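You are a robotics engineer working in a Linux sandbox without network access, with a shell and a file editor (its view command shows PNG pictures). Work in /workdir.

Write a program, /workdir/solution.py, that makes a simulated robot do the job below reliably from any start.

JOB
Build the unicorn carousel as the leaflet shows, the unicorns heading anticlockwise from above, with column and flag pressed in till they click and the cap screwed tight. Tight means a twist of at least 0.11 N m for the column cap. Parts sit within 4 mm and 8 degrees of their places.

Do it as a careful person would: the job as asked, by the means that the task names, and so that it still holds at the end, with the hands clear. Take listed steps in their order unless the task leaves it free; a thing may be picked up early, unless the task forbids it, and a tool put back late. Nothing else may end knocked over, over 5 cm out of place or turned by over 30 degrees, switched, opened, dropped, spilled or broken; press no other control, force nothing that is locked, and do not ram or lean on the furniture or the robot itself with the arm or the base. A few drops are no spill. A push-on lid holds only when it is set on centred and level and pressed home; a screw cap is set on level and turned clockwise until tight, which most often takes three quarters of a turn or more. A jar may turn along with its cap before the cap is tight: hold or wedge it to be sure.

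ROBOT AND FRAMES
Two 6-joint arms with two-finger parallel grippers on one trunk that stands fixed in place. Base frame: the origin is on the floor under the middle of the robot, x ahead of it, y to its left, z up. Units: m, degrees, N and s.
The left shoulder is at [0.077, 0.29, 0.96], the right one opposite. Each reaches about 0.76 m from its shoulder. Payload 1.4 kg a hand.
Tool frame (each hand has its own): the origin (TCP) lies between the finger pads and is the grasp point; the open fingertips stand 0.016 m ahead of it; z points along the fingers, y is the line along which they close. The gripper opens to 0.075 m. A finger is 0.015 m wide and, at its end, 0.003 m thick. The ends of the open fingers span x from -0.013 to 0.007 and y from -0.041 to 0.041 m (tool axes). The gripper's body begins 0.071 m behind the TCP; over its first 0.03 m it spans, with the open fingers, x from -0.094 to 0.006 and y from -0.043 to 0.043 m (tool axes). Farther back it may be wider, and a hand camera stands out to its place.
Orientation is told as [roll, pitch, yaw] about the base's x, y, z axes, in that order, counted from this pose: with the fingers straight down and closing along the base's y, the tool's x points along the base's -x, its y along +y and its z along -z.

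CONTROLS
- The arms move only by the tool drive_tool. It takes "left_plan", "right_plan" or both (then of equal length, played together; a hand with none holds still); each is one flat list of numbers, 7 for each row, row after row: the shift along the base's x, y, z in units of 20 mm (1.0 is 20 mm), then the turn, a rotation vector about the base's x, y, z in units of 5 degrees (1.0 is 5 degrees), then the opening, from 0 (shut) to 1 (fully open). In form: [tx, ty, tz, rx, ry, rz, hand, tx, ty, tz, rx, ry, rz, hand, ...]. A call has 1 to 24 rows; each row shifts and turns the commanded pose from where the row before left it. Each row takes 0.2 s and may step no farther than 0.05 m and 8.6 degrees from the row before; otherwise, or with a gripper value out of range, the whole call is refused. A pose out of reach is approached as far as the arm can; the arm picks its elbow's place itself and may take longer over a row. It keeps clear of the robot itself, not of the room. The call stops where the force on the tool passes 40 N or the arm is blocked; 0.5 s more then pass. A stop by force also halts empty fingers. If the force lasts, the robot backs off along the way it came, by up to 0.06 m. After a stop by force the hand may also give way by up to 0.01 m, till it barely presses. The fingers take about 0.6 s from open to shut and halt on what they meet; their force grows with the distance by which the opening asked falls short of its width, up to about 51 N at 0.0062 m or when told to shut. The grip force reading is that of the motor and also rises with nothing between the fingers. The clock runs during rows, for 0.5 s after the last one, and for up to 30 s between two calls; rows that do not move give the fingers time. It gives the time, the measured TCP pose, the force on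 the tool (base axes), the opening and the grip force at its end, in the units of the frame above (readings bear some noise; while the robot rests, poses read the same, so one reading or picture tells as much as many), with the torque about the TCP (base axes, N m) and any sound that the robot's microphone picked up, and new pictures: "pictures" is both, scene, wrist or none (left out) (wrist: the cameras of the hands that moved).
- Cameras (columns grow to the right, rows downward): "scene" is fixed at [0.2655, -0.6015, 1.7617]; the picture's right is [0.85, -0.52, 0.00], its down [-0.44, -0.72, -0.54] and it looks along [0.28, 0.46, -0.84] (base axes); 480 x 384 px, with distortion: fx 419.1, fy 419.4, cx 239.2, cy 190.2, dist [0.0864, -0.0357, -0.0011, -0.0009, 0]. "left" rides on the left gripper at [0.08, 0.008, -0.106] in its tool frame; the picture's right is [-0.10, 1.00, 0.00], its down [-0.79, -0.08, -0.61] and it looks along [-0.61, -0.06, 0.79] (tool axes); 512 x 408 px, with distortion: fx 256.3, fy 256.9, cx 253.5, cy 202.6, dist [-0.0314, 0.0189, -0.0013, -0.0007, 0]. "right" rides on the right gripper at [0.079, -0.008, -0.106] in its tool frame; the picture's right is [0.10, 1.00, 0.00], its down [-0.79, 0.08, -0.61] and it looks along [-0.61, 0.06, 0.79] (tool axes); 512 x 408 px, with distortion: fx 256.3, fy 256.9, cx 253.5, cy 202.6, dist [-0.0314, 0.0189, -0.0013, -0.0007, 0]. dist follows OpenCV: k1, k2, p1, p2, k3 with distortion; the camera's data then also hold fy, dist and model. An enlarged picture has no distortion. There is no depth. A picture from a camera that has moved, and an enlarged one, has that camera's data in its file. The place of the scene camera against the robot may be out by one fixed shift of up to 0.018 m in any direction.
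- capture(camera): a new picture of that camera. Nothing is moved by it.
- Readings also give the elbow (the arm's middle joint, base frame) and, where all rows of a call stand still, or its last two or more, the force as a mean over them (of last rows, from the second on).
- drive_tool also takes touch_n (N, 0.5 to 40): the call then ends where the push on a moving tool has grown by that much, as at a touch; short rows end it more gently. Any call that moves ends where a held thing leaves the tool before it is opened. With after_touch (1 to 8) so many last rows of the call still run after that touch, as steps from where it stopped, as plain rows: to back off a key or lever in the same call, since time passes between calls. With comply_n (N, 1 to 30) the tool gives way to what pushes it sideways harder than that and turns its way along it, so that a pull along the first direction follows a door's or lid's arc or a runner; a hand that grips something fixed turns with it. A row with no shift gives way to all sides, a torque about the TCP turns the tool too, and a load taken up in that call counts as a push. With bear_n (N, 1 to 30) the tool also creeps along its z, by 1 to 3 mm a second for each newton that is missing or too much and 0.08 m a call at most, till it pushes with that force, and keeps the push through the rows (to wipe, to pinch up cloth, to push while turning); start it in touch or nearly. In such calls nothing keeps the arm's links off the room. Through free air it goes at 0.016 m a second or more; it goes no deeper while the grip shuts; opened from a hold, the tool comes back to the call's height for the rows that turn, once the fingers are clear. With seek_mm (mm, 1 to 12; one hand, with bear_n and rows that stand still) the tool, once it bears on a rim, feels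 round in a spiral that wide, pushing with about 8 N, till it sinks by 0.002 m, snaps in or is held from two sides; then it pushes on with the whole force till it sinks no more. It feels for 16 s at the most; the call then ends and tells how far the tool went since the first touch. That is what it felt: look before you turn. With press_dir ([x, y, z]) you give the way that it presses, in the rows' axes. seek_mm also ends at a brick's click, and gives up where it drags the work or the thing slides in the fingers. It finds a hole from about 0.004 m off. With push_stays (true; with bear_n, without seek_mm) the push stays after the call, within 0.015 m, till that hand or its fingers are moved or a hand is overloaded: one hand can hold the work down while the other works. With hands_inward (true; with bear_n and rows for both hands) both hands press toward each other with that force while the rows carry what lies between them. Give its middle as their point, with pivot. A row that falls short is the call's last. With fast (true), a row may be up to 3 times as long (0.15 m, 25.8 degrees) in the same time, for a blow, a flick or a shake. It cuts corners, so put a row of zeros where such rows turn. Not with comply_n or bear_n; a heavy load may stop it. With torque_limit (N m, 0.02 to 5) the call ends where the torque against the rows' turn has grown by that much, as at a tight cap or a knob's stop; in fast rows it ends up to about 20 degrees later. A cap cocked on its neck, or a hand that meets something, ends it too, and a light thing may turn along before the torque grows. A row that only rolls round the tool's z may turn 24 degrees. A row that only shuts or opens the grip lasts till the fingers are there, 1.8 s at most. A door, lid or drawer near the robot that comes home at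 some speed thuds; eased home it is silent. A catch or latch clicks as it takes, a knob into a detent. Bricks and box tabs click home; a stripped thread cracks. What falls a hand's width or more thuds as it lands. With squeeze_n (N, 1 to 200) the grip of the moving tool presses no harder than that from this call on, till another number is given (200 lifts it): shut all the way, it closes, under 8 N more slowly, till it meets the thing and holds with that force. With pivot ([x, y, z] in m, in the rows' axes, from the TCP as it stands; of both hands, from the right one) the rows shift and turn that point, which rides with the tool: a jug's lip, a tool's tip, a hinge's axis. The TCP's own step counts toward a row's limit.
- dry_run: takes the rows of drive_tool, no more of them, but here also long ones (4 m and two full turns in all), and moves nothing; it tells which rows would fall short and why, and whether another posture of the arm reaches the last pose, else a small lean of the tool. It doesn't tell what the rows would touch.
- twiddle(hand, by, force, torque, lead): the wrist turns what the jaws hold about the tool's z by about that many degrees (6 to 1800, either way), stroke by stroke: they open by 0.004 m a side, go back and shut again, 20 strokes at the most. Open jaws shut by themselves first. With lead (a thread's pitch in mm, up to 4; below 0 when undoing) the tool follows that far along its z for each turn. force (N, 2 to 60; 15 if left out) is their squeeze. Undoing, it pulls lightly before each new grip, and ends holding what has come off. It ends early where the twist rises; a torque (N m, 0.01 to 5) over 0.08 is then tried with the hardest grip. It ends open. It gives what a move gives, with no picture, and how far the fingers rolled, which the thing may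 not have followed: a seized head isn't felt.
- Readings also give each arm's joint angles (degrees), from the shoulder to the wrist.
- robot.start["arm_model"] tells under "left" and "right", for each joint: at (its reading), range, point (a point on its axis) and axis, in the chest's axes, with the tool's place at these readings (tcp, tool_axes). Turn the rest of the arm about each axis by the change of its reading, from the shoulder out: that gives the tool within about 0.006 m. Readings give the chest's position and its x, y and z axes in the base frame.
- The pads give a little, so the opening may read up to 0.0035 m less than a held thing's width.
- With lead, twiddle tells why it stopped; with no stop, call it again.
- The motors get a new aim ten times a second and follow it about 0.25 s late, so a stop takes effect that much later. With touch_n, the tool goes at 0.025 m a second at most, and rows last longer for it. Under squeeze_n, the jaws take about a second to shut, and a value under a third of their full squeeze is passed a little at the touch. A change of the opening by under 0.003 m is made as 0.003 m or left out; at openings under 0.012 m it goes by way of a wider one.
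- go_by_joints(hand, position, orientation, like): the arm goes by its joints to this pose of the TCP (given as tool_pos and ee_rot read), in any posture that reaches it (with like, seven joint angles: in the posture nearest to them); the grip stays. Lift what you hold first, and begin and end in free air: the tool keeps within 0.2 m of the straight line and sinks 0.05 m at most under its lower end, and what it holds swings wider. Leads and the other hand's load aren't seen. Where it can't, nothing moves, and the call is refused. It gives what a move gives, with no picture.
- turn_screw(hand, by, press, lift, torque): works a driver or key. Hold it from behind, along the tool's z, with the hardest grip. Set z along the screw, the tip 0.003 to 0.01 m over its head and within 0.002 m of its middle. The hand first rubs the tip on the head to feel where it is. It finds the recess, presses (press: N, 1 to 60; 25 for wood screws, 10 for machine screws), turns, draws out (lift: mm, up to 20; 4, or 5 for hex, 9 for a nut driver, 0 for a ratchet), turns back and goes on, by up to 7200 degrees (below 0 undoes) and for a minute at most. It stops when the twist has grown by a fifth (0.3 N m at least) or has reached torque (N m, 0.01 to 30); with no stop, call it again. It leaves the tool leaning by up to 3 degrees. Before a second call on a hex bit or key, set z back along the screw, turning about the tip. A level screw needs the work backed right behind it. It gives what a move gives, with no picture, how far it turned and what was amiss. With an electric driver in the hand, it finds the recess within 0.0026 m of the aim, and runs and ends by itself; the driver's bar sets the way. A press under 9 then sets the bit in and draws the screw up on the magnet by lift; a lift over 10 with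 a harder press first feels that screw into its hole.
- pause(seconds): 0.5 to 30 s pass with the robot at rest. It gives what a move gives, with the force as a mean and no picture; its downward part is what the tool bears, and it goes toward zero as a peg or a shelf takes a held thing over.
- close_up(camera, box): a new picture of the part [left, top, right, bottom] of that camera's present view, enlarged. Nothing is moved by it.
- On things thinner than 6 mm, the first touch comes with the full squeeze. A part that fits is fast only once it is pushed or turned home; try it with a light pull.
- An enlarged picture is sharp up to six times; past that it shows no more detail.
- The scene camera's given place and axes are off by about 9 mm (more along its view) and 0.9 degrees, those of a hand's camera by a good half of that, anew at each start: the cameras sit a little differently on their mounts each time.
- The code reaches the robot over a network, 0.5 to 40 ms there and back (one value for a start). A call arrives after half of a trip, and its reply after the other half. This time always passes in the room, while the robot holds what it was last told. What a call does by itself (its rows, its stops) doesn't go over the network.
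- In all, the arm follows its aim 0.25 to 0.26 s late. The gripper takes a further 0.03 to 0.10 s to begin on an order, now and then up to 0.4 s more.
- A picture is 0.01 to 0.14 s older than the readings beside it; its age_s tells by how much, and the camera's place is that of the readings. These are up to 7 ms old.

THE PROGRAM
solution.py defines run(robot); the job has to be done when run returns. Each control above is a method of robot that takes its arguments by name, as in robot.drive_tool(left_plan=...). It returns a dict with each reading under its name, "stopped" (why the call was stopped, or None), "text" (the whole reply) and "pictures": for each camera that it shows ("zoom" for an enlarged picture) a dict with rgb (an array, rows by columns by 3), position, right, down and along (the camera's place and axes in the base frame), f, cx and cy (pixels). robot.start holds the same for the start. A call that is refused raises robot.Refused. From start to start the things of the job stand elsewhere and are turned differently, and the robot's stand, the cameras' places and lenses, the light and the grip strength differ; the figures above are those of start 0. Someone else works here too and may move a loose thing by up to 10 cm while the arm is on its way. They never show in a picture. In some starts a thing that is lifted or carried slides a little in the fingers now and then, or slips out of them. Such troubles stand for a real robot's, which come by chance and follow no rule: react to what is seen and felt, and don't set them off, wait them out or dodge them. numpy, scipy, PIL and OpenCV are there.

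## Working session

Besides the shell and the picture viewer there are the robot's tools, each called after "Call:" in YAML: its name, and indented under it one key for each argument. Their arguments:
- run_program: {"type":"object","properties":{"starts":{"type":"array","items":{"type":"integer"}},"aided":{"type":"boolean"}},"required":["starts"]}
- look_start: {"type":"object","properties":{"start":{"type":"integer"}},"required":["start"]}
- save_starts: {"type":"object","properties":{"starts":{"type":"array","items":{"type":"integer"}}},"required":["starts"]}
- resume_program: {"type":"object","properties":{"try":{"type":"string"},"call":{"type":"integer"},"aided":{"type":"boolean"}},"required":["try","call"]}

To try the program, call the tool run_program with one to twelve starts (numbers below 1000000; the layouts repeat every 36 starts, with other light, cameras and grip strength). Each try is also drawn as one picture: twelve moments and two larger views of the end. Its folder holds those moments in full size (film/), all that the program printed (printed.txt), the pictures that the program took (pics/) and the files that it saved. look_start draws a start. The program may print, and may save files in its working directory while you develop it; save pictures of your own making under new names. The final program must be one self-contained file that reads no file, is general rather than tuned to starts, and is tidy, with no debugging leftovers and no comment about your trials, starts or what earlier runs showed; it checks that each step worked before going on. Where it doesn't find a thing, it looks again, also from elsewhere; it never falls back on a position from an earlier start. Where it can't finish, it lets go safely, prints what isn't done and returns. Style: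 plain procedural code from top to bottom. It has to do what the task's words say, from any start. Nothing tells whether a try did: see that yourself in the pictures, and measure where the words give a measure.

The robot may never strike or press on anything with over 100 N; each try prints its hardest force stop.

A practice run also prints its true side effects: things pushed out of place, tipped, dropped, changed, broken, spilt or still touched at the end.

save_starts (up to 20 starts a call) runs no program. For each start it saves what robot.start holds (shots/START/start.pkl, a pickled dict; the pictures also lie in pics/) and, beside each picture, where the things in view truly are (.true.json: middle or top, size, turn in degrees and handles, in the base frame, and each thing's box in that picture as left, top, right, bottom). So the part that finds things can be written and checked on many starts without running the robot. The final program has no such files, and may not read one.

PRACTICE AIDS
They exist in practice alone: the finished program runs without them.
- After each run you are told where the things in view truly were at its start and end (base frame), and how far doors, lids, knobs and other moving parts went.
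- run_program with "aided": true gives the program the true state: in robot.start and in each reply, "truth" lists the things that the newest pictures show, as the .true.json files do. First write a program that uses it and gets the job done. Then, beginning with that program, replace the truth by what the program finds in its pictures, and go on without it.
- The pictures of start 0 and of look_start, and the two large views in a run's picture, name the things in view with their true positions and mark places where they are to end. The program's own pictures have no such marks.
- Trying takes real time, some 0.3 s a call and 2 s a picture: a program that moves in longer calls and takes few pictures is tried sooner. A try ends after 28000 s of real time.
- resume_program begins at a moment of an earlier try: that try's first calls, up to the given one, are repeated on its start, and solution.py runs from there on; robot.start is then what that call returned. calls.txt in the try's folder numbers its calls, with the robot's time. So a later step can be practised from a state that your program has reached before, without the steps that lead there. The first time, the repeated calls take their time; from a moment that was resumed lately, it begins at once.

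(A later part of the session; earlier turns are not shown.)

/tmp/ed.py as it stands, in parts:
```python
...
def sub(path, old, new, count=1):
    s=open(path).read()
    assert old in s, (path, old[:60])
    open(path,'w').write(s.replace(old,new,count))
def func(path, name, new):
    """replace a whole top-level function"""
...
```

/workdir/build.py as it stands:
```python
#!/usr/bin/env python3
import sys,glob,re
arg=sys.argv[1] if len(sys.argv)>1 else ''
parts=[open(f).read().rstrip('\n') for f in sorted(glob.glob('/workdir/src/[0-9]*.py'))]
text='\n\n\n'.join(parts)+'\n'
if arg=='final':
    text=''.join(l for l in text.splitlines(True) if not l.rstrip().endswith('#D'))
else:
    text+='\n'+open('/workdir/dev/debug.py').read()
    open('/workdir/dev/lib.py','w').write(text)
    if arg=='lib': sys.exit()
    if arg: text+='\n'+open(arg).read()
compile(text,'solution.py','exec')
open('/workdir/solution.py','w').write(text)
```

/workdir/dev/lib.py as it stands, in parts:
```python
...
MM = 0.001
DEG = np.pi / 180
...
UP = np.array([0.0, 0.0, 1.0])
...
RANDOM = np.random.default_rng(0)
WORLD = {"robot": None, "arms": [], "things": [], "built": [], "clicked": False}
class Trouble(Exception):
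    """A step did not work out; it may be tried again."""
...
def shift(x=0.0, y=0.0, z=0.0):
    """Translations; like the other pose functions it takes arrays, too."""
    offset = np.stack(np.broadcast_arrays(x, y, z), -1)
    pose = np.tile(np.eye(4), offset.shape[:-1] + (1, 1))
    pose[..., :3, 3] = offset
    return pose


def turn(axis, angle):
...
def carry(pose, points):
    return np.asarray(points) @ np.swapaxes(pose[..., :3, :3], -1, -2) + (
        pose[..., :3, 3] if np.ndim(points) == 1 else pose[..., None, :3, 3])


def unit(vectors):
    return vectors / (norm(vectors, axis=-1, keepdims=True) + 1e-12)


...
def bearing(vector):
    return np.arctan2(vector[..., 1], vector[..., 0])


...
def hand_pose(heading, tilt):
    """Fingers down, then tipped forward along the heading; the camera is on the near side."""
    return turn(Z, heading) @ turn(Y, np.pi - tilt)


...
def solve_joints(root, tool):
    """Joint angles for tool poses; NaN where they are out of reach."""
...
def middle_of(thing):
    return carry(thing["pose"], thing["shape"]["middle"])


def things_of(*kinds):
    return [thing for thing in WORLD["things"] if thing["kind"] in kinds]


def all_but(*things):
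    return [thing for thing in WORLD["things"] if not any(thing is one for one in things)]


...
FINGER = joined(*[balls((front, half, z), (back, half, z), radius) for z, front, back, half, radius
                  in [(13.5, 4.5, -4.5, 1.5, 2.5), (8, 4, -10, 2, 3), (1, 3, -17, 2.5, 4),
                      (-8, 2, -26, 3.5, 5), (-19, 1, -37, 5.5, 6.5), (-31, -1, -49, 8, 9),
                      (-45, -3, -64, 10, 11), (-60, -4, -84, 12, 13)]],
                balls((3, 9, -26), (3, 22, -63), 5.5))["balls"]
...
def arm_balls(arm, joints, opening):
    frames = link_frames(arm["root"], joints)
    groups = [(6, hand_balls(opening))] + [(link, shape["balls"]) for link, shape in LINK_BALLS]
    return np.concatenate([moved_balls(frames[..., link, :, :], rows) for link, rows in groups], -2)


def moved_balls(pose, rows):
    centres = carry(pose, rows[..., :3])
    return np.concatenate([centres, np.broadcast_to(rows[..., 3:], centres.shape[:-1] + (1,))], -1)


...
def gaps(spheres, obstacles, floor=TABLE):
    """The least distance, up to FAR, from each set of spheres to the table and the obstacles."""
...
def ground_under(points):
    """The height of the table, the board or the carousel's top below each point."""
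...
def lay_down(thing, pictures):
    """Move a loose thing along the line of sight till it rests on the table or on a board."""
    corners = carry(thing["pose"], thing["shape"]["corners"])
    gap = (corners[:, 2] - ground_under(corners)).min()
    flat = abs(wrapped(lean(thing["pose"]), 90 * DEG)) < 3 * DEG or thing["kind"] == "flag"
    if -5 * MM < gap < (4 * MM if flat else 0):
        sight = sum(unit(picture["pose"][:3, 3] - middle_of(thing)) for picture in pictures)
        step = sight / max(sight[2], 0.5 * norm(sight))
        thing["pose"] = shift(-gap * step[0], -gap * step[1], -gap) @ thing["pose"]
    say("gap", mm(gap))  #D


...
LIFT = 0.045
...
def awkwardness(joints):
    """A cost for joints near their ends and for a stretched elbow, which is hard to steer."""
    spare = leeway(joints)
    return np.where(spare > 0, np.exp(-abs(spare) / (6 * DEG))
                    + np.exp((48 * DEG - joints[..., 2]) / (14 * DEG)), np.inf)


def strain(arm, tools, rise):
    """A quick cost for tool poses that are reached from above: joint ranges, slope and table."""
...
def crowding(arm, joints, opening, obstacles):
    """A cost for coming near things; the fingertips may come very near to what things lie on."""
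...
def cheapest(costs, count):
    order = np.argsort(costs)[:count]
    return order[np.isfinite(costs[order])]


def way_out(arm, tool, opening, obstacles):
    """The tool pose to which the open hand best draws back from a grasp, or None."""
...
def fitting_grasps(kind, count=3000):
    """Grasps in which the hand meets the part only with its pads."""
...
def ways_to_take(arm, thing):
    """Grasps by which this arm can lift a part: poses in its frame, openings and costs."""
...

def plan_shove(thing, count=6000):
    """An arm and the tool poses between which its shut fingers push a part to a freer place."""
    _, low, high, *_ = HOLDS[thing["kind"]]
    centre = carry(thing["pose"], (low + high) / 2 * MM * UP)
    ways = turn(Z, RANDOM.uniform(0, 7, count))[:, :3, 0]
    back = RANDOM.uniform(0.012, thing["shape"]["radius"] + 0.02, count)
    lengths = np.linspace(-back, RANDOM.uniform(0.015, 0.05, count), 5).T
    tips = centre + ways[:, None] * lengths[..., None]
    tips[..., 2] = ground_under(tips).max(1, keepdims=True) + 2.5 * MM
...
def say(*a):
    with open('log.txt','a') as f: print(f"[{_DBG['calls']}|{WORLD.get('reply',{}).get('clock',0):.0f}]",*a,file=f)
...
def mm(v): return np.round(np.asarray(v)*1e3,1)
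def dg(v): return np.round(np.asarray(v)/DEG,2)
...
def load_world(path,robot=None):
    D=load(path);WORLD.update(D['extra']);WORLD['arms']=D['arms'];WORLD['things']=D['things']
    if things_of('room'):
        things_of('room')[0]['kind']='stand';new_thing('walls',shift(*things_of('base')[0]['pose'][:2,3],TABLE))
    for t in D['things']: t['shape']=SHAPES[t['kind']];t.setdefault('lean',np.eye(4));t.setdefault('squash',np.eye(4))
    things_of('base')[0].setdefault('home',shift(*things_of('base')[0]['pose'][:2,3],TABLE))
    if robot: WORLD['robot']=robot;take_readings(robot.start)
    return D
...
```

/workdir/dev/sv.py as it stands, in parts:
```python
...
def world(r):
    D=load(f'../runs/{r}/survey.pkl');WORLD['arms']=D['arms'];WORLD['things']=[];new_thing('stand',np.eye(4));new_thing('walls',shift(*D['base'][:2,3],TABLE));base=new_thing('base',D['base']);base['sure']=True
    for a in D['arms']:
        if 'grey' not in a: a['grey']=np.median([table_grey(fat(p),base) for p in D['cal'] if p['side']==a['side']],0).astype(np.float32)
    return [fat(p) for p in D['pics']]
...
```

View /tmp/a.png

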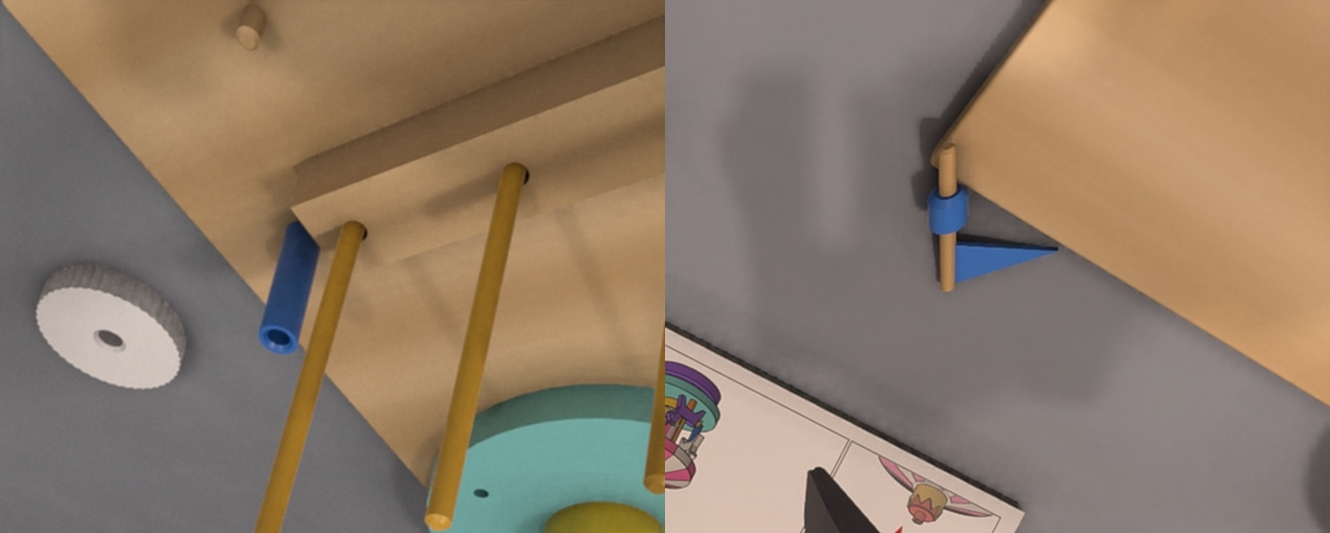

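```bash
cd /workdir; ./build.py lib; cat > dev/o1.py <<'EOF'
from lib import *
load_world('/workdir/runs/019_start5/world.pkl')
t=things_of('flag')[0]
print(t['pose'], [ (b['kind'],b['pose'][:3,3],dg(bearing(b['pose'][:3,0]))) for b in things_of('unicorn board','leaflet')])
holds,costs=fitting_grasps('flag',12000)
print(len(holds))
for arm in WORLD['arms']:
    tools=t['pose']@holds
    s=strain(arm,tools,LIFT);g=np.isfinite(s);print(arm['side'],g.sum())
    if not g.any(): continue
    J=solve_joints(arm['root'],tools[g])
    sp=arm_balls(arm,J,0.018)
    for o in all_but(t):
        d=gaps(sp,[o],0)
        if (d<0.002).any(): print(' ',o['kind'],(d<0.001).sum(),mm(d.max()))
    print(' table',mm(np.sort(gaps(sp,[]))[[0,-1]]))
    print(ways_to_take(arm,t)[2][:5])
EOF
./py o1.py
```

```text
[[-0.56  0.11  0.82  0.59]
 [ 0.82  0.2   0.54  0.09]
 [-0.11  0.97 -0.2   0.75]
 [ 0.    0.    0.    1.  ]] [('leaflet', array([0.72, 0.01, 0.74]), np.float64(-91.34)), ('unicorn board', array([0.47, 0.23, 0.74]), np.float64(-4.32))]
16490
left 63
  base 14 40.0
  unicorn board 63 0.4
 table [-4.2  4.8]
[]
right 1
  base 1 -17.5
  unicorn board 0 1.6
 table [-1.5 -1.5]
[]
```

```bash
cd /workdir; cat dev/ed.py; cat > /tmp/e.py <<'EOF'
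import sys; sys.path.insert(0,'/workdir/dev')
from ed import *
func('/workdir/src/75_plans.py','plan_shove','''def pushes(thing, count=4000):
    """Random ways of the fingertips that push a part to a freer place, and their costs."""
    spheres = moved_balls(thing["pose"], thing["shape"]["balls"])
    aims, ways = RANDOM.choice(spheres, count), turn(Z, RANDOM.uniform(0, 7, count))[:, :3, 0]
    lengths = np.linspace(-aims[:, 3] - RANDOM.uniform(0.008, 0.02, count),
                          RANDOM.uniform(0.01, 0.04, count), 5).T
    tips = aims[:, None, :3] + ways[:, None] * lengths[..., None]
    tips[..., 2] = ground_under(tips).max(1, keepdims=True) + 2 * MM
    ends = shift(*(ways * (lengths[:, -1:] + aims[:, 3:])).T) @ thing["pose"]
    corners = carry(ends, thing["shape"]["corners"])
    ground = ground_under(corners + 0.015 * unit(corners - corners.mean(1, keepdims=True)))
    spheres = moved_balls(shift(z=2 * MM) @ ends, thing["shape"]["balls"])
    loose = [one for one in all_but(thing) if not one["kind"].endswith("board")]
    costs = (3 * (np.ptp(ground, axis=1) > 0) + 5 * np.exp(-gaps(spheres, loose, 0) / 0.015)
             + 8 * norm(ends[:, :2, 3] - [0.42, 0.3 * np.sign(aims[0, 1])], axis=1)
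             + 40 * norm(np.cross(ways, aims[:, :3] - middle_of(thing)), axis=1))
    costs[(gaps(spheres, all_but(thing), 0) < -MM) | (tips[:, 0, 2] > aims[:, 2] + MM)] = np.inf
    return tips, costs


def plan_shove(thing, count=4000):
    """An arm and the tool poses between which its shut fingers push a part."""
    tips, worth = pushes(thing)
    good, best = cheapest(worth + RANDOM.uniform(0, 3, len(worth)), 150), (np.inf, None, None)
    for arm in WORLD["arms"] if len(good) else ():
        heading = bearing(middle_of(thing) - arm["root"][:3, 3]) + RANDOM.uniform(-60, 60, count) * DEG
        hands = (hand_pose(heading, RANDOM.uniform(0, 60, count) * DEG)
                 @ turn(Z, RANDOM.uniform(-100, 100, count) * DEG) @ shift(-2 * MM, 0, -14 * MM))
        costs = strain(arm, shift(*tips[good, 2].mean(0) + 4 * MM * UP) @ hands, LIFT)
        pairs = RANDOM.choice(good, 1200), RANDOM.choice(np.argsort(costs)[:60], 1200)
        tools = shift(*np.moveaxis(tips[pairs[0]], -1, 0)) @ hands[pairs[1], None]
        joints = solve_joints(arm["root"], tools)
        costs = worth[pairs[0]] + costs[pairs[1]] + awkwardness(joints).max(1)
        for k in range(5):
            keep = np.isfinite(costs)
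            costs[keep] += 0.4 * crowding(arm, joints[keep, k], 0.0, all_but(*[thing][:k]))
        for i in cheapest(costs, 10):
            if costs[i] < best[0] and all(way_out(arm, tool, 0.0, all_but(thing)) is not None
                                          for tool in tools[i, ::4]):
                best = (costs[i], arm, tools[i, ::4])
    if best[1] is None:
        raise Trouble(f"the {thing['kind']} cannot be taken or pushed")
    say("shove", best[1]["side"], f"{best[0]:.1f}", mm(best[2][:, :3, 3]).ravel(), best[2][0, :3, 2])  #D
    return best[1:]
''')
sub('/workdir/src/70_search.py','''    if -5 * MM < gap < (4 * MM if flat else 0):''','''    if -0.012 < gap < (4 * MM if flat else 0) and not thing["shape"].get("level"):''')
EOF
python3 /tmp/e.py; ./build.py lib; cat > dev/o1.py <<'EOF'
from lib import *
import time
for s,k in ((5,'flag'),(0,'flag'),(3,'flag'),(5,'long straw'),(5,'short straw'),(5,'cap'),(5,'crown'),(5,'column')):
  load_world(f'/workdir/runs/019_start{s}/world.pkl')
  for t in things_of(k):
    t0=time.time()
    try:
        arm,(a,b)=plan_shove(t); print(s,k,mm(middle_of(t)),arm['side'],mm(carry(a,[.002,0,.014])),mm(b[:3,3]-a[:3,3]),a[:3,2],round(time.time()-t0,1))
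    except Trouble as e: print(s,k,e)
EOF
./py o1.py; tail -12 dev/log.txt
```

```text
import re
def sub(path, old, new, count=1):
    s=open(path).read()
    assert old in s, (path, old[:60])
    open(path,'w').write(s.replace(old,new,count))
def func(path, name, new):
    """replace a whole top-level function"""
    s=open(path).read()
    m=re.search(r'^def '+name+r'\(.*?(?=^\S|\Z)', s[:], re.S|re.M) 
    i=s.index('def '+name+'(') if s.startswith('def '+name+'(') else s.index('\ndef '+name+'(')+1
    m=re.search(r'\n\n\n(?=\S)', s[i:])
    j=i+m.start() if m else len(s.rstrip('\n'))
    if new.strip(): s=s[:i]+new.strip('\n')+s[j:]
    else: s=s[:i].rstrip('\n')+s[j:]
    open(path,'w').write(s)
5 flag the flag cannot be taken or pushed
0 flag the flag cannot be taken or pushed
3 flag the flag cannot be taken or pushed
5 long straw the long straw cannot be taken or pushed
5 long straw the long straw cannot be taken or pushed
5 short straw the short straw cannot be taken or pushed
5 short straw the short straw cannot be taken or pushed
5 cap [333.2 133.4 760.3] left [361.9 118.4 750.5] [-53.8  26.3   0. ] [ 0.01 -0.1  -1.  ] 1.0
5 crown the crown cannot be taken or pushed
5 column the column cannot be taken or pushed
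[0|0] unicorn board 0.75 [-4.19 -2.54  0.87 -4.9  -5.58 -6.11 -3.56 -5.08] -0.64
[0|0] pole board 0.78 [-4.59 -3.93 -1.04 -3.73] 2.26
[0|0] purple [ 1.88 -0.94  0.71 -1.27]
[0|0]   axle 0.84 0.83 [222 194] base [-0.5 -0.4  1.3][-0.04  0.03  0.  ] cam [ 1.6 -2.  -1.5][ 0.34  0.21 -0.35]
[0|0]   spin found -3 [304. 302. 297. 154.]
[0|0]   axle 0.69 0.62 [204 168] base [-0.   0.1  1.9][-0.03  0.07 -0.  ] cam [ 0.3 -0.9 -0.7][ 0.3  -0.23 -0.05]
[0|0]   axle 0.64 0.60 [218 175] base [-0.   0.2  2. ][-0.03  0.07 -0.  ] cam [ 0.4 -0.8 -0.7][ 0.31 -0.23 -0.05]
[0|0]   axle 0.69 0.62 [205 170] base [-0.   0.1  1.9][-0.03  0.07 -0.  ] cam [ 0.3 -0.9 -0.6][ 0.3  -0.23 -0.05]
[0|0]   spin found 2 [264. 264. 254. 151.]
[0|0]   axle 0.88 0.79 [282 194] base [-0.7  0.1 -0.9][-0.07 -0.07  0.  ] cam [-0.2  2.  -3.8][-0.21 -0.1   0.12]
[0|0] shove left 3.2 [235.1 490.1 756.6 227.3 425.2 756.6] [ 0.01  0.04 -1.  ]
[0|0] shove left 2.3 [361.9 117.8 764.6 308.  144.1 764.6] [ 0.01 -0.1  -1.  ]
```

```bash
cd /workdir; cat > /tmp/e.py <<'EOF'
import sys; sys.path.insert(0,'/workdir/dev')
from ed import *
p='/workdir/src/75_plans.py'
sub(p,'''        costs = strain(arm, shift(*tips[good, 2].mean(0) + 4 * MM * UP) @ hands, LIFT)
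''','''        hands[:, 2, 3] -= (carry(hands, FINGER[:, :3])[..., 2] - FINGER[:, 3]).min(1)
        costs = strain(arm, shift(*tips[good, 2].mean(0) + 2 * MM * UP) @ hands, LIFT)
''')
sub(p,'ground_under(tips).max(1, keepdims=True) + 2 * MM','ground_under(tips).max(1, keepdims=True) + MM')
sub(p,'(tips[:, 0, 2] > aims[:, 2] + MM)','(tips[:, 0, 2] > aims[:, 2] - MM)')
EOF
python3 /tmp/e.py; ./build.py lib; ./py o1.py
```

```text
5 flag [607.  116.9 747. ] left [600.6 117.6 753.6] [  7.5 -51.    0. ] [ 0.61 -0.42 -0.67] 0.5
0 flag [582.6 181.7 753.8] left [583.2 189.9 753.4] [ 35.4 -18.8   0. ] [ 0.65  0.18 -0.74] 0.5
3 flag [217.3 432.5 741.8] left [215.6 424.1 743. ] [26.3 32.6  0. ] [ 0.  0. -1.] 0.4
5 long straw [633.1 -14.9 760.2] left [638.9  10.  744.3] [-10.7 -46.2   0. ] [ 0.47 -0.54 -0.7 ] 0.5
5 long straw the long straw cannot be taken or pushed
5 short straw [ 409.1 -163.3  749.4] right [ 401.4 -139.5  744.1] [ 15.  -46.8   0. ] [ 0.33  0.22 -0.92] 1.5
5 short straw [ 635.6 -119.2  748.1] right [ 654.9 -135.8  745. ] [-38.7  33.2   0. ] [ 0.66  0.16 -0.73] 0.3
5 cap [333.2 133.4 760.3] left [361.9 118.4 752.1] [-53.8  26.3   0. ] [ 0.2  -0.06 -0.98] 1.0
5 crown [ 525.  -134.4  751.9] right [526.  -97.2 745. ] [ -7.6 -56.5   0. ] [ 0.73 -0.   -0.69] 0.7
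5 column [ 587.2 -260.6  770.3] right [ 591.9 -296.6  753.1] [-10.9  57.6   0. ] [ 0.46  0.43 -0.78] 0.5
```

```bash
cd /workdir; ./build.py
```

```text
(no output)
```

Call:
run_program:
  starts: [0,3]

```text
start 0: the program ran to its end; ended at 985 s after 506 calls; force stops 0; side effects: merry column on the floor; merry straw1 on the floor; picture: runs/054_start0/film.png
truly, at the start (base frame, m): carousel base middle [0.592, -0.027, 0.763], turned -73.0 degrees; bearing disc middle [0.679, -0.226, 0.754], turned -39.0 degrees; carousel deck middle [0.736, -0.44, 0.764], turned -144.0 degrees; carousel pole middle [0.544, -0.281, 0.811], turned -89.0 degrees; long straw middle [0.427, -0.12, 0.76], turned -94.0 degrees; foam unicorn middle [0.502, 0.33, 0.779], turned -175.0 degrees; carousel pole middle [0.545, -0.331, 0.811], turned -89.0 degrees; short straw middle [0.4, -0.39, 0.749], turned -148.0 degrees; foam unicorn middle [0.507, 0.28, 0.779], turned -175.0 degrees; carousel pole middle [0.546, -0.381, 0.811], turned -89.0 degrees; long straw middle [0.564, -0.197, 0.745], turned -1.0 degrees; foam unicorn middle [0.511, 0.23, 0.779], turned -175.0 degrees; carousel pole middle [0.547, -0.431, 0.811], turned -89.0 degrees; short straw middle [0.572, -0.488, 0.758], turned -89.0 degrees; foam unicorn middle [0.516, 0.18, 0.779], turned -175.0 degrees; striped canopy middle [0.682, 0.376, 0.775], turned -94.0 degrees
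truly, at the end (base frame, m): carousel base middle [0.592, -0.026, 0.763], turned -75.0 degrees; carousel deck middle [0.592, -0.026, 0.787], turned -136.0 degrees; carousel pole middle [0.544, -0.281, 0.811], turned -89.0 degrees; long straw middle [0.427, -0.12, 0.76], turned -94.0 degrees; foam unicorn middle [0.502, 0.33, 0.779], turned -175.0 degrees; carousel pole middle [0.545, -0.331, 0.811], turned -89.0 degrees; foam unicorn middle [0.507, 0.28, 0.779], turned -175.0 degrees; carousel pole middle [0.546, -0.381, 0.811], turned -89.0 degrees; long straw middle [0.564, -0.197, 0.745], turned -1.0 degrees; foam unicorn middle [0.511, 0.23, 0.779], turned -175.0 degrees; carousel pole middle [0.547, -0.431, 0.811], turned -89.0 degrees; short straw middle [0.572, -0.488, 0.758], turned -89.0 degrees; foam unicorn middle [0.516, 0.18, 0.779], turned -175.0 degrees; striped canopy middle [0.682, 0.376, 0.775], turned -94.0 degrees; roof crown middle [0.499, 0.381, 0.757], turned 149.0 degrees; striped column middle [-0.055, -0.538, 0.021], turned -68.0 degrees
Stopped, because the column cannot be put on with this grip. Not done: the column, the poles, the straws, the unicorns, the canopy, the cap, screwing the cap tight, the crown, the flag

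start 3: the program ran to its end; ended at 734 s after 344 calls; force stops 0; side effects: none; picture: runs/054_start3/film.png
truly, at the start (base frame, m): carousel base middle [0.374, -0.037, 0.763], turned -76.0 degrees; bearing disc middle [0.309, -0.551, 0.745], turned -172.0 degrees; carousel deck middle [0.487, -0.426, 0.764], turned 2.0 degrees; carousel pole middle [0.327, -0.277, 0.811], turned -90.0 degrees; long straw middle [0.274, -0.059, 0.76], turned 171.0 degrees; foam unicorn middle [0.326, 0.357, 0.779], turned 177.0 degrees; carousel pole middle [0.327, -0.327, 0.811], turned -90.0 degrees; short straw middle [0.326, -0.244, 0.758], turned -45.0 degrees; foam unicorn middle [0.323, 0.307, 0.779], turned 177.0 degrees; carousel pole middle [0.327, -0.377, 0.811], turned -90.0 degrees; foam unicorn middle [0.32, 0.257, 0.779], turned 177.0 degrees; carousel pole middle [0.327, -0.427, 0.811], turned -90.0 degrees; short straw middle [0.233, -0.171, 0.749], turned -19.0 degrees; foam unicorn middle [0.317, 0.207, 0.779], turned 177.0 degrees; striped canopy middle [0.495, 0.37, 0.776], turned -32.0 degrees; roof crown middle [0.524, -0.05, 0.752], turned -165.0 degrees
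truly, at the end (base frame, m): carousel base middle [0.352, 0.0, 0.763], turned -81.0 degrees; bearing disc middle [0.353, -0.001, 0.767], turned -67.0 degrees; carousel deck middle [0.347, -0.19, 0.762], turned -1.0 degrees; carousel pole middle [0.322, -0.284, 0.811], turned -103.0 degrees; long straw middle [0.412, 0.279, 0.769], turned -148.0 degrees; foam unicorn middle [0.326, 0.357, 0.779], turned 177.0 degrees; carousel pole middle [0.324, -0.33, 0.811], turned -90.0 degrees; foam unicorn middle [0.323, 0.307, 0.779], turned 177.0 degrees; long straw middle [0.221, -0.225, 0.76], turned 46.0 degrees; foam unicorn middle [0.32, 0.257, 0.779], turned 177.0 degrees; short straw middle [0.233, -0.171, 0.749], turned -19.0 degrees; foam unicorn middle [0.317, 0.207, 0.779], turned 177.0 degrees; striped canopy middle [0.495, 0.37, 0.776], turned -32.0 degrees; roof crown middle [0.524, -0.05, 0.752], turned -165.0 degrees; striped column middle [0.35, -0.25, 0.793], turned -179.0 degrees; column cap middle [0.494, 0.224, 0.76], turned 89.0 degrees
Stopped, because the carousel is not as it was. Not done: the poles, the straws, the unicorns, the canopy, the cap, screwing the cap tight, the crown, the flag
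```

```bash
cd /workdir; cat lg; grep -v -E "recognise|gap|settled|axle" runs/054_start0/log.txt | cut -c1-200 | tail -70
```

```text
#!/bin/bash
# print the log of the last run (or of runs matching $1), optionally filtered by grep -v $2
cd /workdir; d=$(ls -d runs/${1}* | tail -1); grep -v "${2:-^$}" $d/log.txt | cut -c1-${3:-200}
[359|705] look deck [0.8  0.94] [351 309] [-0.1  0.1  0. ][ 0.12  0.02 -0.09]
[359|705] aim 1 [-0.5 -1.  -2.8][-0.49 -0.22  0.  ]
[364|712] look deck [0.8  0.93] [351 311] [0.3 0.2 1.3][ 0.04 -0.09  0.01]
[364|712] aim 2 [-0.6 -0.4 -1.4][ 0.06 -0.15  0.  ]
[365|714] plunge -2.2 [ 0.    0.62  0.   -0.07 -0.    0.  ] [-4.5  -2.4   1.    0.03  0.06 -0.01]
[367|714] look deck [0.8  0.95] [353 310] [-0.1 -0.   0. ][ 0.02 -0.02  0.02]
[367|714] engage [ 0.55 -0.39 -2.21]
[368|716] plunge -2.7 [ 0.    0.05 -0.01 -0.   -0.    0.  ] [-4.5  -3.2   0.9   0.01  0.02  0.02]
[370|716] look deck [0.79 0.95] [353 310] [-0.  0.  0.][ 0.01 -0.01 -0.01]
[370|716] engage [ 0.41 -0.38 -2.35]
[371|719] lower 2 0.1 [-0.3  0.7  0.1][ 0.13 -0.07  0.07] [-0.4   0.2   4.4  -0.05  0.19  0.03]
[373|719] look deck [0.77 0.96] [353 302] [ 0.6 -0.   0.1][ 0.14 -0.33 -0.14]
[373|719] seat 2 [ 1.52  0.68 -2.76]
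[377|724] look deck [0.88 0.92] [301 412] [-0.7 -1.2 -1.6][ 0.65 -0.52 -0.08]
[377|724] ON share 0.89 colours 0.86 of 0.85 [-0.7 -1.2 -1.6][ 0.65 -0.52 -0.08]
[377|724] saved w02
[377|724] saved s04
[377|724] PUT column real 341
[377|724] plan column right 3.0
[382|738] take column right share 0.82 colours 0.36 [-0.2  1.   0.9][-0.33  0.31  0.34]
[386|747]   width 40.9 16.2 [-0.6 -0.3 -0.8][-0.33  0.06  0.18]
[390|760] watch seen 1.00 1.00 across 1.00 [-258.9  122.   171.2]
[390|760] right [ 16.59  47.51 104.14 -47.61 -44.68  -8.96]
[392|760] look column [0.62 0.6 ] [126  68] [-1.1 -1.6 -2.7][ 0.76  0.33 -0.26]
[392|760] aim 0 [ 0.8  1.6 -6.2][-0.44 -0.9   0.  ]
[396|764] look column [0.51 0.63] [124  70] [ 0.2 -1.  -0.7][ 0.44  0.45 -0.02]
[396|764] aim 1 [-1.2  0.7  0.5][-0.27 -0.4   0.  ]
[399|767] look column [0.53 0.65] [123  71] [-0.9  0.  -0.7][ 0.17  0.42 -0.02]
[399|767] aim 2 [ 0.2 -0.2  0.7][-0.26 -0.25  0.  ]
[400|769] plunge -3.8 [ 0.    0.6   0.   -0.1  -0.16 -0.12] [-2.9  -0.7   2.9   0.01  0.18 -0.1 ]
[402|769] look column [0.57 0.66] [100  85] [-0.4 -0.1 -1.3][ 0.08 -0.04 -0.19]
[402|769] engage [ 1.64  1.11 -4.75]
[403|773] lower 17 0.8 [3.1 6.3 0.8][ 1.93 -3.1   1.53] [-5.1  -2.8  18.    0.23  0.28  0.12]
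[405|773] look column [0.63 0.6 ] [95 65] [-0.  -3.6 -3.6][ 0.46 -0.52  0.63]
[405|773] seat 17 [-0.98 -2.   -1.77]
[406|777] EVENT right ['stopped in row 15 (right hand): the arm was blocked; the commanded pose is now the measured one']
[406|777] MISHAP the right arm was stopped: stopped in row 15 (right hand): the arm was blocked; the commanded pose is now the measured one
[417|812] watch seen 1.00 1.00 across 1.00 [-208.4  134.2   99.3]
[417|812] right [ 20.69  44.78 106.18 -46.97 -30.61  -7.34]
[419|812] look column [0.45 0.48] [130  81] [-0.8 -1.7  0.6][-1.13  0.32  0.79]
[419|812] in hand 0.51 [0.6 1.  1.3][-0.   -0.15  0.98]
[419|812] aim 0 [ 1.4  3.4 -7. ][ 1.22 -1.26  0.01]
[425|820] look column [0.42 0.49] [128  86] [-0.3 -0.8 -1.1][ 0.25  0.11 -0.  ]
[425|820] in hand 0.50 [-1.7  2.3 -5.2][0.25 0.54 0.22]
[425|820] aim 1 [ 2.4 -1.6  6.8][-0.06 -0.7   0.  ]
[433|833] look column [0.35 0.4 ] [136  87] [-0.1 -1.6  0.2][ 0.2   0.31 -0.04]
[433|833] in hand 0.46 [-1.2  1.5 -5.1][-0.02 -0.11  0.2 ]
[433|833] aim 2 [ 1.1 -0.5  6.8][-0.26 -1.07  0.  ]
[437|837] look column [0.33 0.42] [144  90] [-0.5 -1.  -1.9][ 0.54  0.71 -0.03]
[437|837] in hand 0.43 [-1.1  1.7 -4.3][ 0.24  0.65 -0.07]
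[437|837] aim 3 [ 2.1 -0.9  5.4][-0.73 -1.69 -0.  ]
[440|840] look column [0.4  0.39] [151  90] [-1.  -1.4  0.2][ 0.56  0.18 -0.02]
[440|840] in hand 0.47 [-19.4 -20.4  13.8][-17.9   13.47  -1.81]
[440|840] aim 4 [ 19.8  20.6 -14.9][ 16.9  -14.5    0.77]
[440|840] MISHAP a straight move is out of reach
[445|852] EVENT left ['left hand out of reach, approached as far as the arm can: row 1 (row 1: joint 4 at its end (1 is at the shoulder); short by 0.007 m and 2.0 degrees)']
[448|855] EVENT left ['left hand out of reach, approached as far as the arm can: row 4 (row 4: joint 4 at its end (1 is at the shoulder); short by 0.01 m and 7.0 degrees)']
[449|858] MISHAP the column cannot be put on with this grip
[451|862] EVENT left ['left hand out of reach, approached as far as the arm can: row 7 (row 7: joint 4, 6 at its end (1 is at the shoulder); short by 0.017 m and 2.0 degrees)']
[454|863] EVENT left ['left hand out of reach, approached as far as the arm can: row 1 (row 1: joint 4, 6 at its end (1 is at the shoulder); short by 0.017 m and 7.0 degrees)']
[458|875] MISHAP the column cannot be put on with this grip
[460|877] EVENT left ['left hand out of reach, approached as far as the arm can: row 1 (row 1: joint 4 at its end (1 is at the shoulder); short by 0.006 m and 2.0 degrees)']
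[467|896] MISHAP the column cannot be put on with this grip
[475|915] MISHAP the column cannot be put on with this grip
[484|936] MISHAP the column cannot be put on with this grip
[492|955] MISHAP the column cannot be put on with this grip
[500|975] MISHAP the column cannot be put on with this grip
[501|976] EVENT right ['heard: thud, thud, thud, thud']
[502|978] EVENT right ['heard: thud']
[506|985] saved end
```

View /workdir/runs/054_start0/film.png

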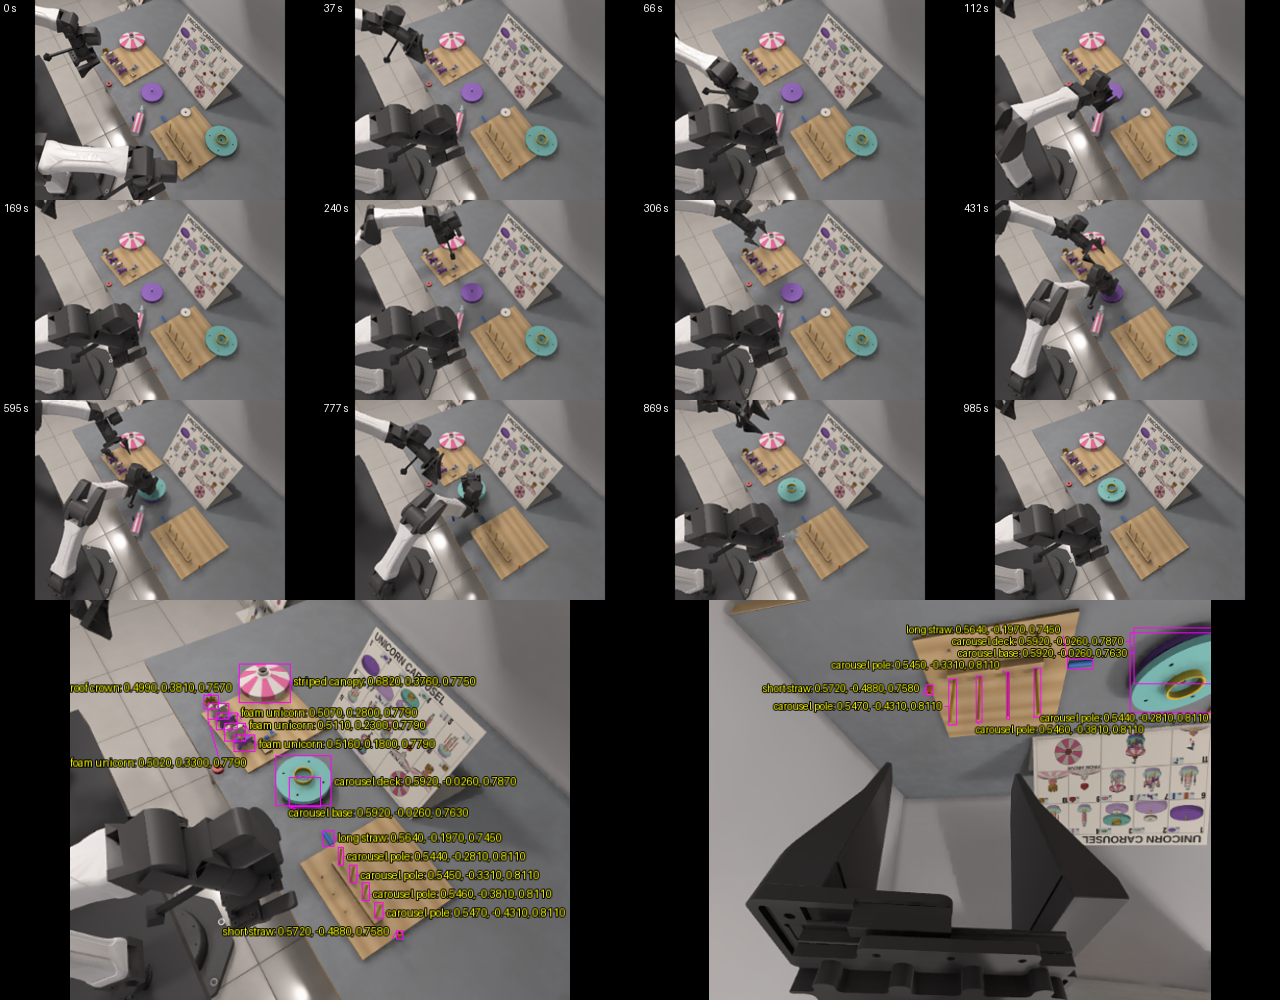

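```bash
cd /workdir; grep -v -E "settled|axle|aim|look|gap" runs/054_start0/log.txt | cut -c1-170 | head -75
```

```text
[29|66] cal left 0 [1.3 2.4 0.9 2.7 1.8 1.4 1.1 1.3 1.1] [106.05 106.43 109.36]
[53|131] cal right 0 [1.3 2.4 0.9 2.7 1.8 1.4 1.1 1.3 1.1 1.6 1.7 1.1 1.1 0.9 1.5 1.3 2.3 0.8] [108.26 109.15 112.98]
[89|218] leaflet 0.56 [849.2  -3.9 874.6]
[89|218] leaflet 0.93 [855.8 -55.2 872.4]
[93|227] recognise deck share 0.82 colours 0.99 [ 728.1 -443.7  764.8] lean 0.1 moved 2.2
[99|241] recognise canopy share 0.88 colours 0.55 [678.8 372.7 773.5] lean 5.0 moved 3.5
[104|255] recognise column share 0.80 colours 0.46 [ 442.5 -142.5  761.5] lean 90.6 moved 110.3
[104|255] board 0.92 [603.2 234.9 743.5]
[104|255] board 0.84 [ 601.1 -356.2  744.3]
[104|255] unicorn board 0.91 4.85
[104|255] pole board 0.85 0.79
[104|255] purple [ 2.75 -1.67  2.08 -1.34]
[108|266] recognise disc share 0.85 colours 1.00 [ 670.8 -228.   758.1] lean 0.2 moved 4.6
[114|280] recognise cap share 0.77 colours 1.00 [408.9 148.2 750.6] lean 0.3 moved 2.1
[119|292] recognise crown share 0.86 colours 0.50 [495.8 378.8 756.2] lean 16.0 moved 2.3
[125|308] recognise flag share 0.78 colours 0.97 [582.7 182.8 753.4] lean 96.7 moved 69.9
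[133|331] recognise long straw share 0.84 colours 1.00 [ 556.8 -200.2  746.4] lean 90.0 moved 1.1
[137|340] recognise short straw share 0.75 colours 0.90 [ 392.9 -391.2  749.6] lean 0.4 moved 2.5
[142|353] recognise long straw share 0.79 colours 0.93 [ 421.5 -120.8  759.4] lean 0.3 moved 1.4
[146|362] recognise short straw share 0.74 colours 0.98 [ 564.  -491.2  756.4] lean 0.7 moved 1.1
[146|362] saved s01
[146|362] room canopy 0.4
[146|362] room cap 0.5
[146|362] room crown 0.3
[146|362] room flag 0.5
[146|362] room long straw 7.5
[146|362] plan long straw right 13.1
[149|374] take long straw right share 0.79 colours 0.94 [0.8 4.2 6.7][-0.2   0.01 -0.51]
[153|383]   width 0.0 38.6 [2.9 0.2 2.9][-0.43 -0.93 -0.71]
[153|383] MISHAP the hand is not holding the long straw properly
[160|400] recognise long straw share 0.72 colours 0.93 [ 557.5 -200.7  745.4] lean 89.2 moved 8.9
[160|400] room short straw 0.3
[160|400] room long straw 0.8
[160|400] room short straw 0.3
[160|400] saved s02
[160|400] PUT disc real 154
[160|400] plan disc right 1.6
[164|409] take disc right share 0.92 colours 0.73 [ 1.1 -0.6 -4.6][ 0.03  0.1  -0.  ]
[168|417]   width 47.6 19.6 [-0.8  0.1  0.8][ 0.55 -0.19 -0.2 ]
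[171|427] watch seen 1.00 1.00 across 0.99 [-28.8 281.9 102.1]
[171|427] right [31.13 47.17 89.87 -6.48 11.33  9.55]
[178|434] plunge -1.8 [ 0.    0.41  0.   -0.   -0.    0.11] [-4.3  -2.9   2.6  -0.04 -0.06  0.06]
[180|434] engage [ 0.42  0.85 -1.71]
[181|436] plunge -2.1 [ 0.    0.04  0.   -0.   -0.    0.11] [-2.1  -1.9   2.9  -0.08  0.06  0.05]
[183|436] engage [ 0.39  0.7  -1.8 ]
[184|438] plunge -2.0 [ 0.    0.03  0.   -0.03  0.    0.  ] [-3.7  -1.8   2.7  -0.05  0.03  0.01]
[186|438] engage [ 0.26  0.5  -2.  ]
[193|444] plunge -1.6 [ 0.    0.58  0.04 -0.8   0.    0.  ] [-0.3  -0.1   2.1  -0.05  0.06 -0.01]
[195|444] engage [-0.63 -0.84 -1.58]
[196|447] plunge -2.7 [ 0.    0.12  0.   -0.01  0.    0.  ] [-4.4  -3.1   3.1   0.01  0.06  0.03]
[198|447] engage [-0.48 -0.63 -2.23]
[199|449] plunge -2.4 [ 0.    0.02  0.   -0.01 -0.    0.  ] [-3.1  -1.8   4.1  -0.05  0.12 -0.02]
[201|449] engage [-0.5  -0.56 -2.29]
[208|455] plunge -2.2 [ 0.    0.45  0.    0.22 -0.    0.  ] [-1.7  -0.2   2.1  -0.01  0.07  0.02]
[210|455] engage [ 0.49  1.23 -1.34]
[211|457] plunge -1.6 [ 0.    0.03  0.   -0.   -0.    0.  ] [-3.   -1.6   3.6  -0.06  0.06  0.  ]
[213|457] engage [ 0.49  1.19 -1.43]
[214|460] plunge -1.7 [ 0.    0.03  0.01 -0.03  0.    0.  ] [-1.2  -1.3   3.2  -0.04  0.07  0.03]
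[216|460] engage [ 0.41  1.1  -1.52]
[227|474] plunge -2.8 [ 0.    0.43  0.   -0.17  0.03  0.28] [-4.8  -3.6   3.2  -0.04  0.05  0.09]
[229|474] engage [ 0.38  0.07 -2.23]
[230|477] plunge -4.4 [ 0.    0.27  0.   -0.18  0.03  0.08] [-1.7  -2.1   2.6  -0.09  0.08  0.04]
[232|477] engage [ 0.17  0.1  -4.81]
[233|479] lower 1 -0.4 [-0.4 -0.6 -0.4][ 0.11  0.23 -0.06] [-0.5  -0.4   5.1  -0.03  0.06  0.01]
[235|479] seat 1 [-1.01 -0.24  0.02]
[239|484] ON share 0.90 colours 0.96 of 0.90 [ 0.5 -0.1  1.1][-0.32 -0.58  5.76]
[239|484] saved w01
[239|484] saved s03
[239|484] PUT deck real 210
[239|484] plan deck right 1.2
[243|495] take deck right share 0.73 colours 0.80 [ 0.9  0.1 -0.9][ 0.12  0.08 -0.24]
[247|503]   width 49.8 36.7 [-0.2 -0.2  1.2][ 0.32 -0.24  0.38]
[251|518] watch seen 1.00 0.93 across 0.98 [-92.  260.4 157.1]
[251|518] right [31.3  44.42 92.72 -9.93 12.23  9.24]
[262|533] plunge -2.4 [ 0.01  0.48  0.   -0.12 -0.    0.  ] [-2.   -2.6   1.9   0.01  0.06  0.06]
```

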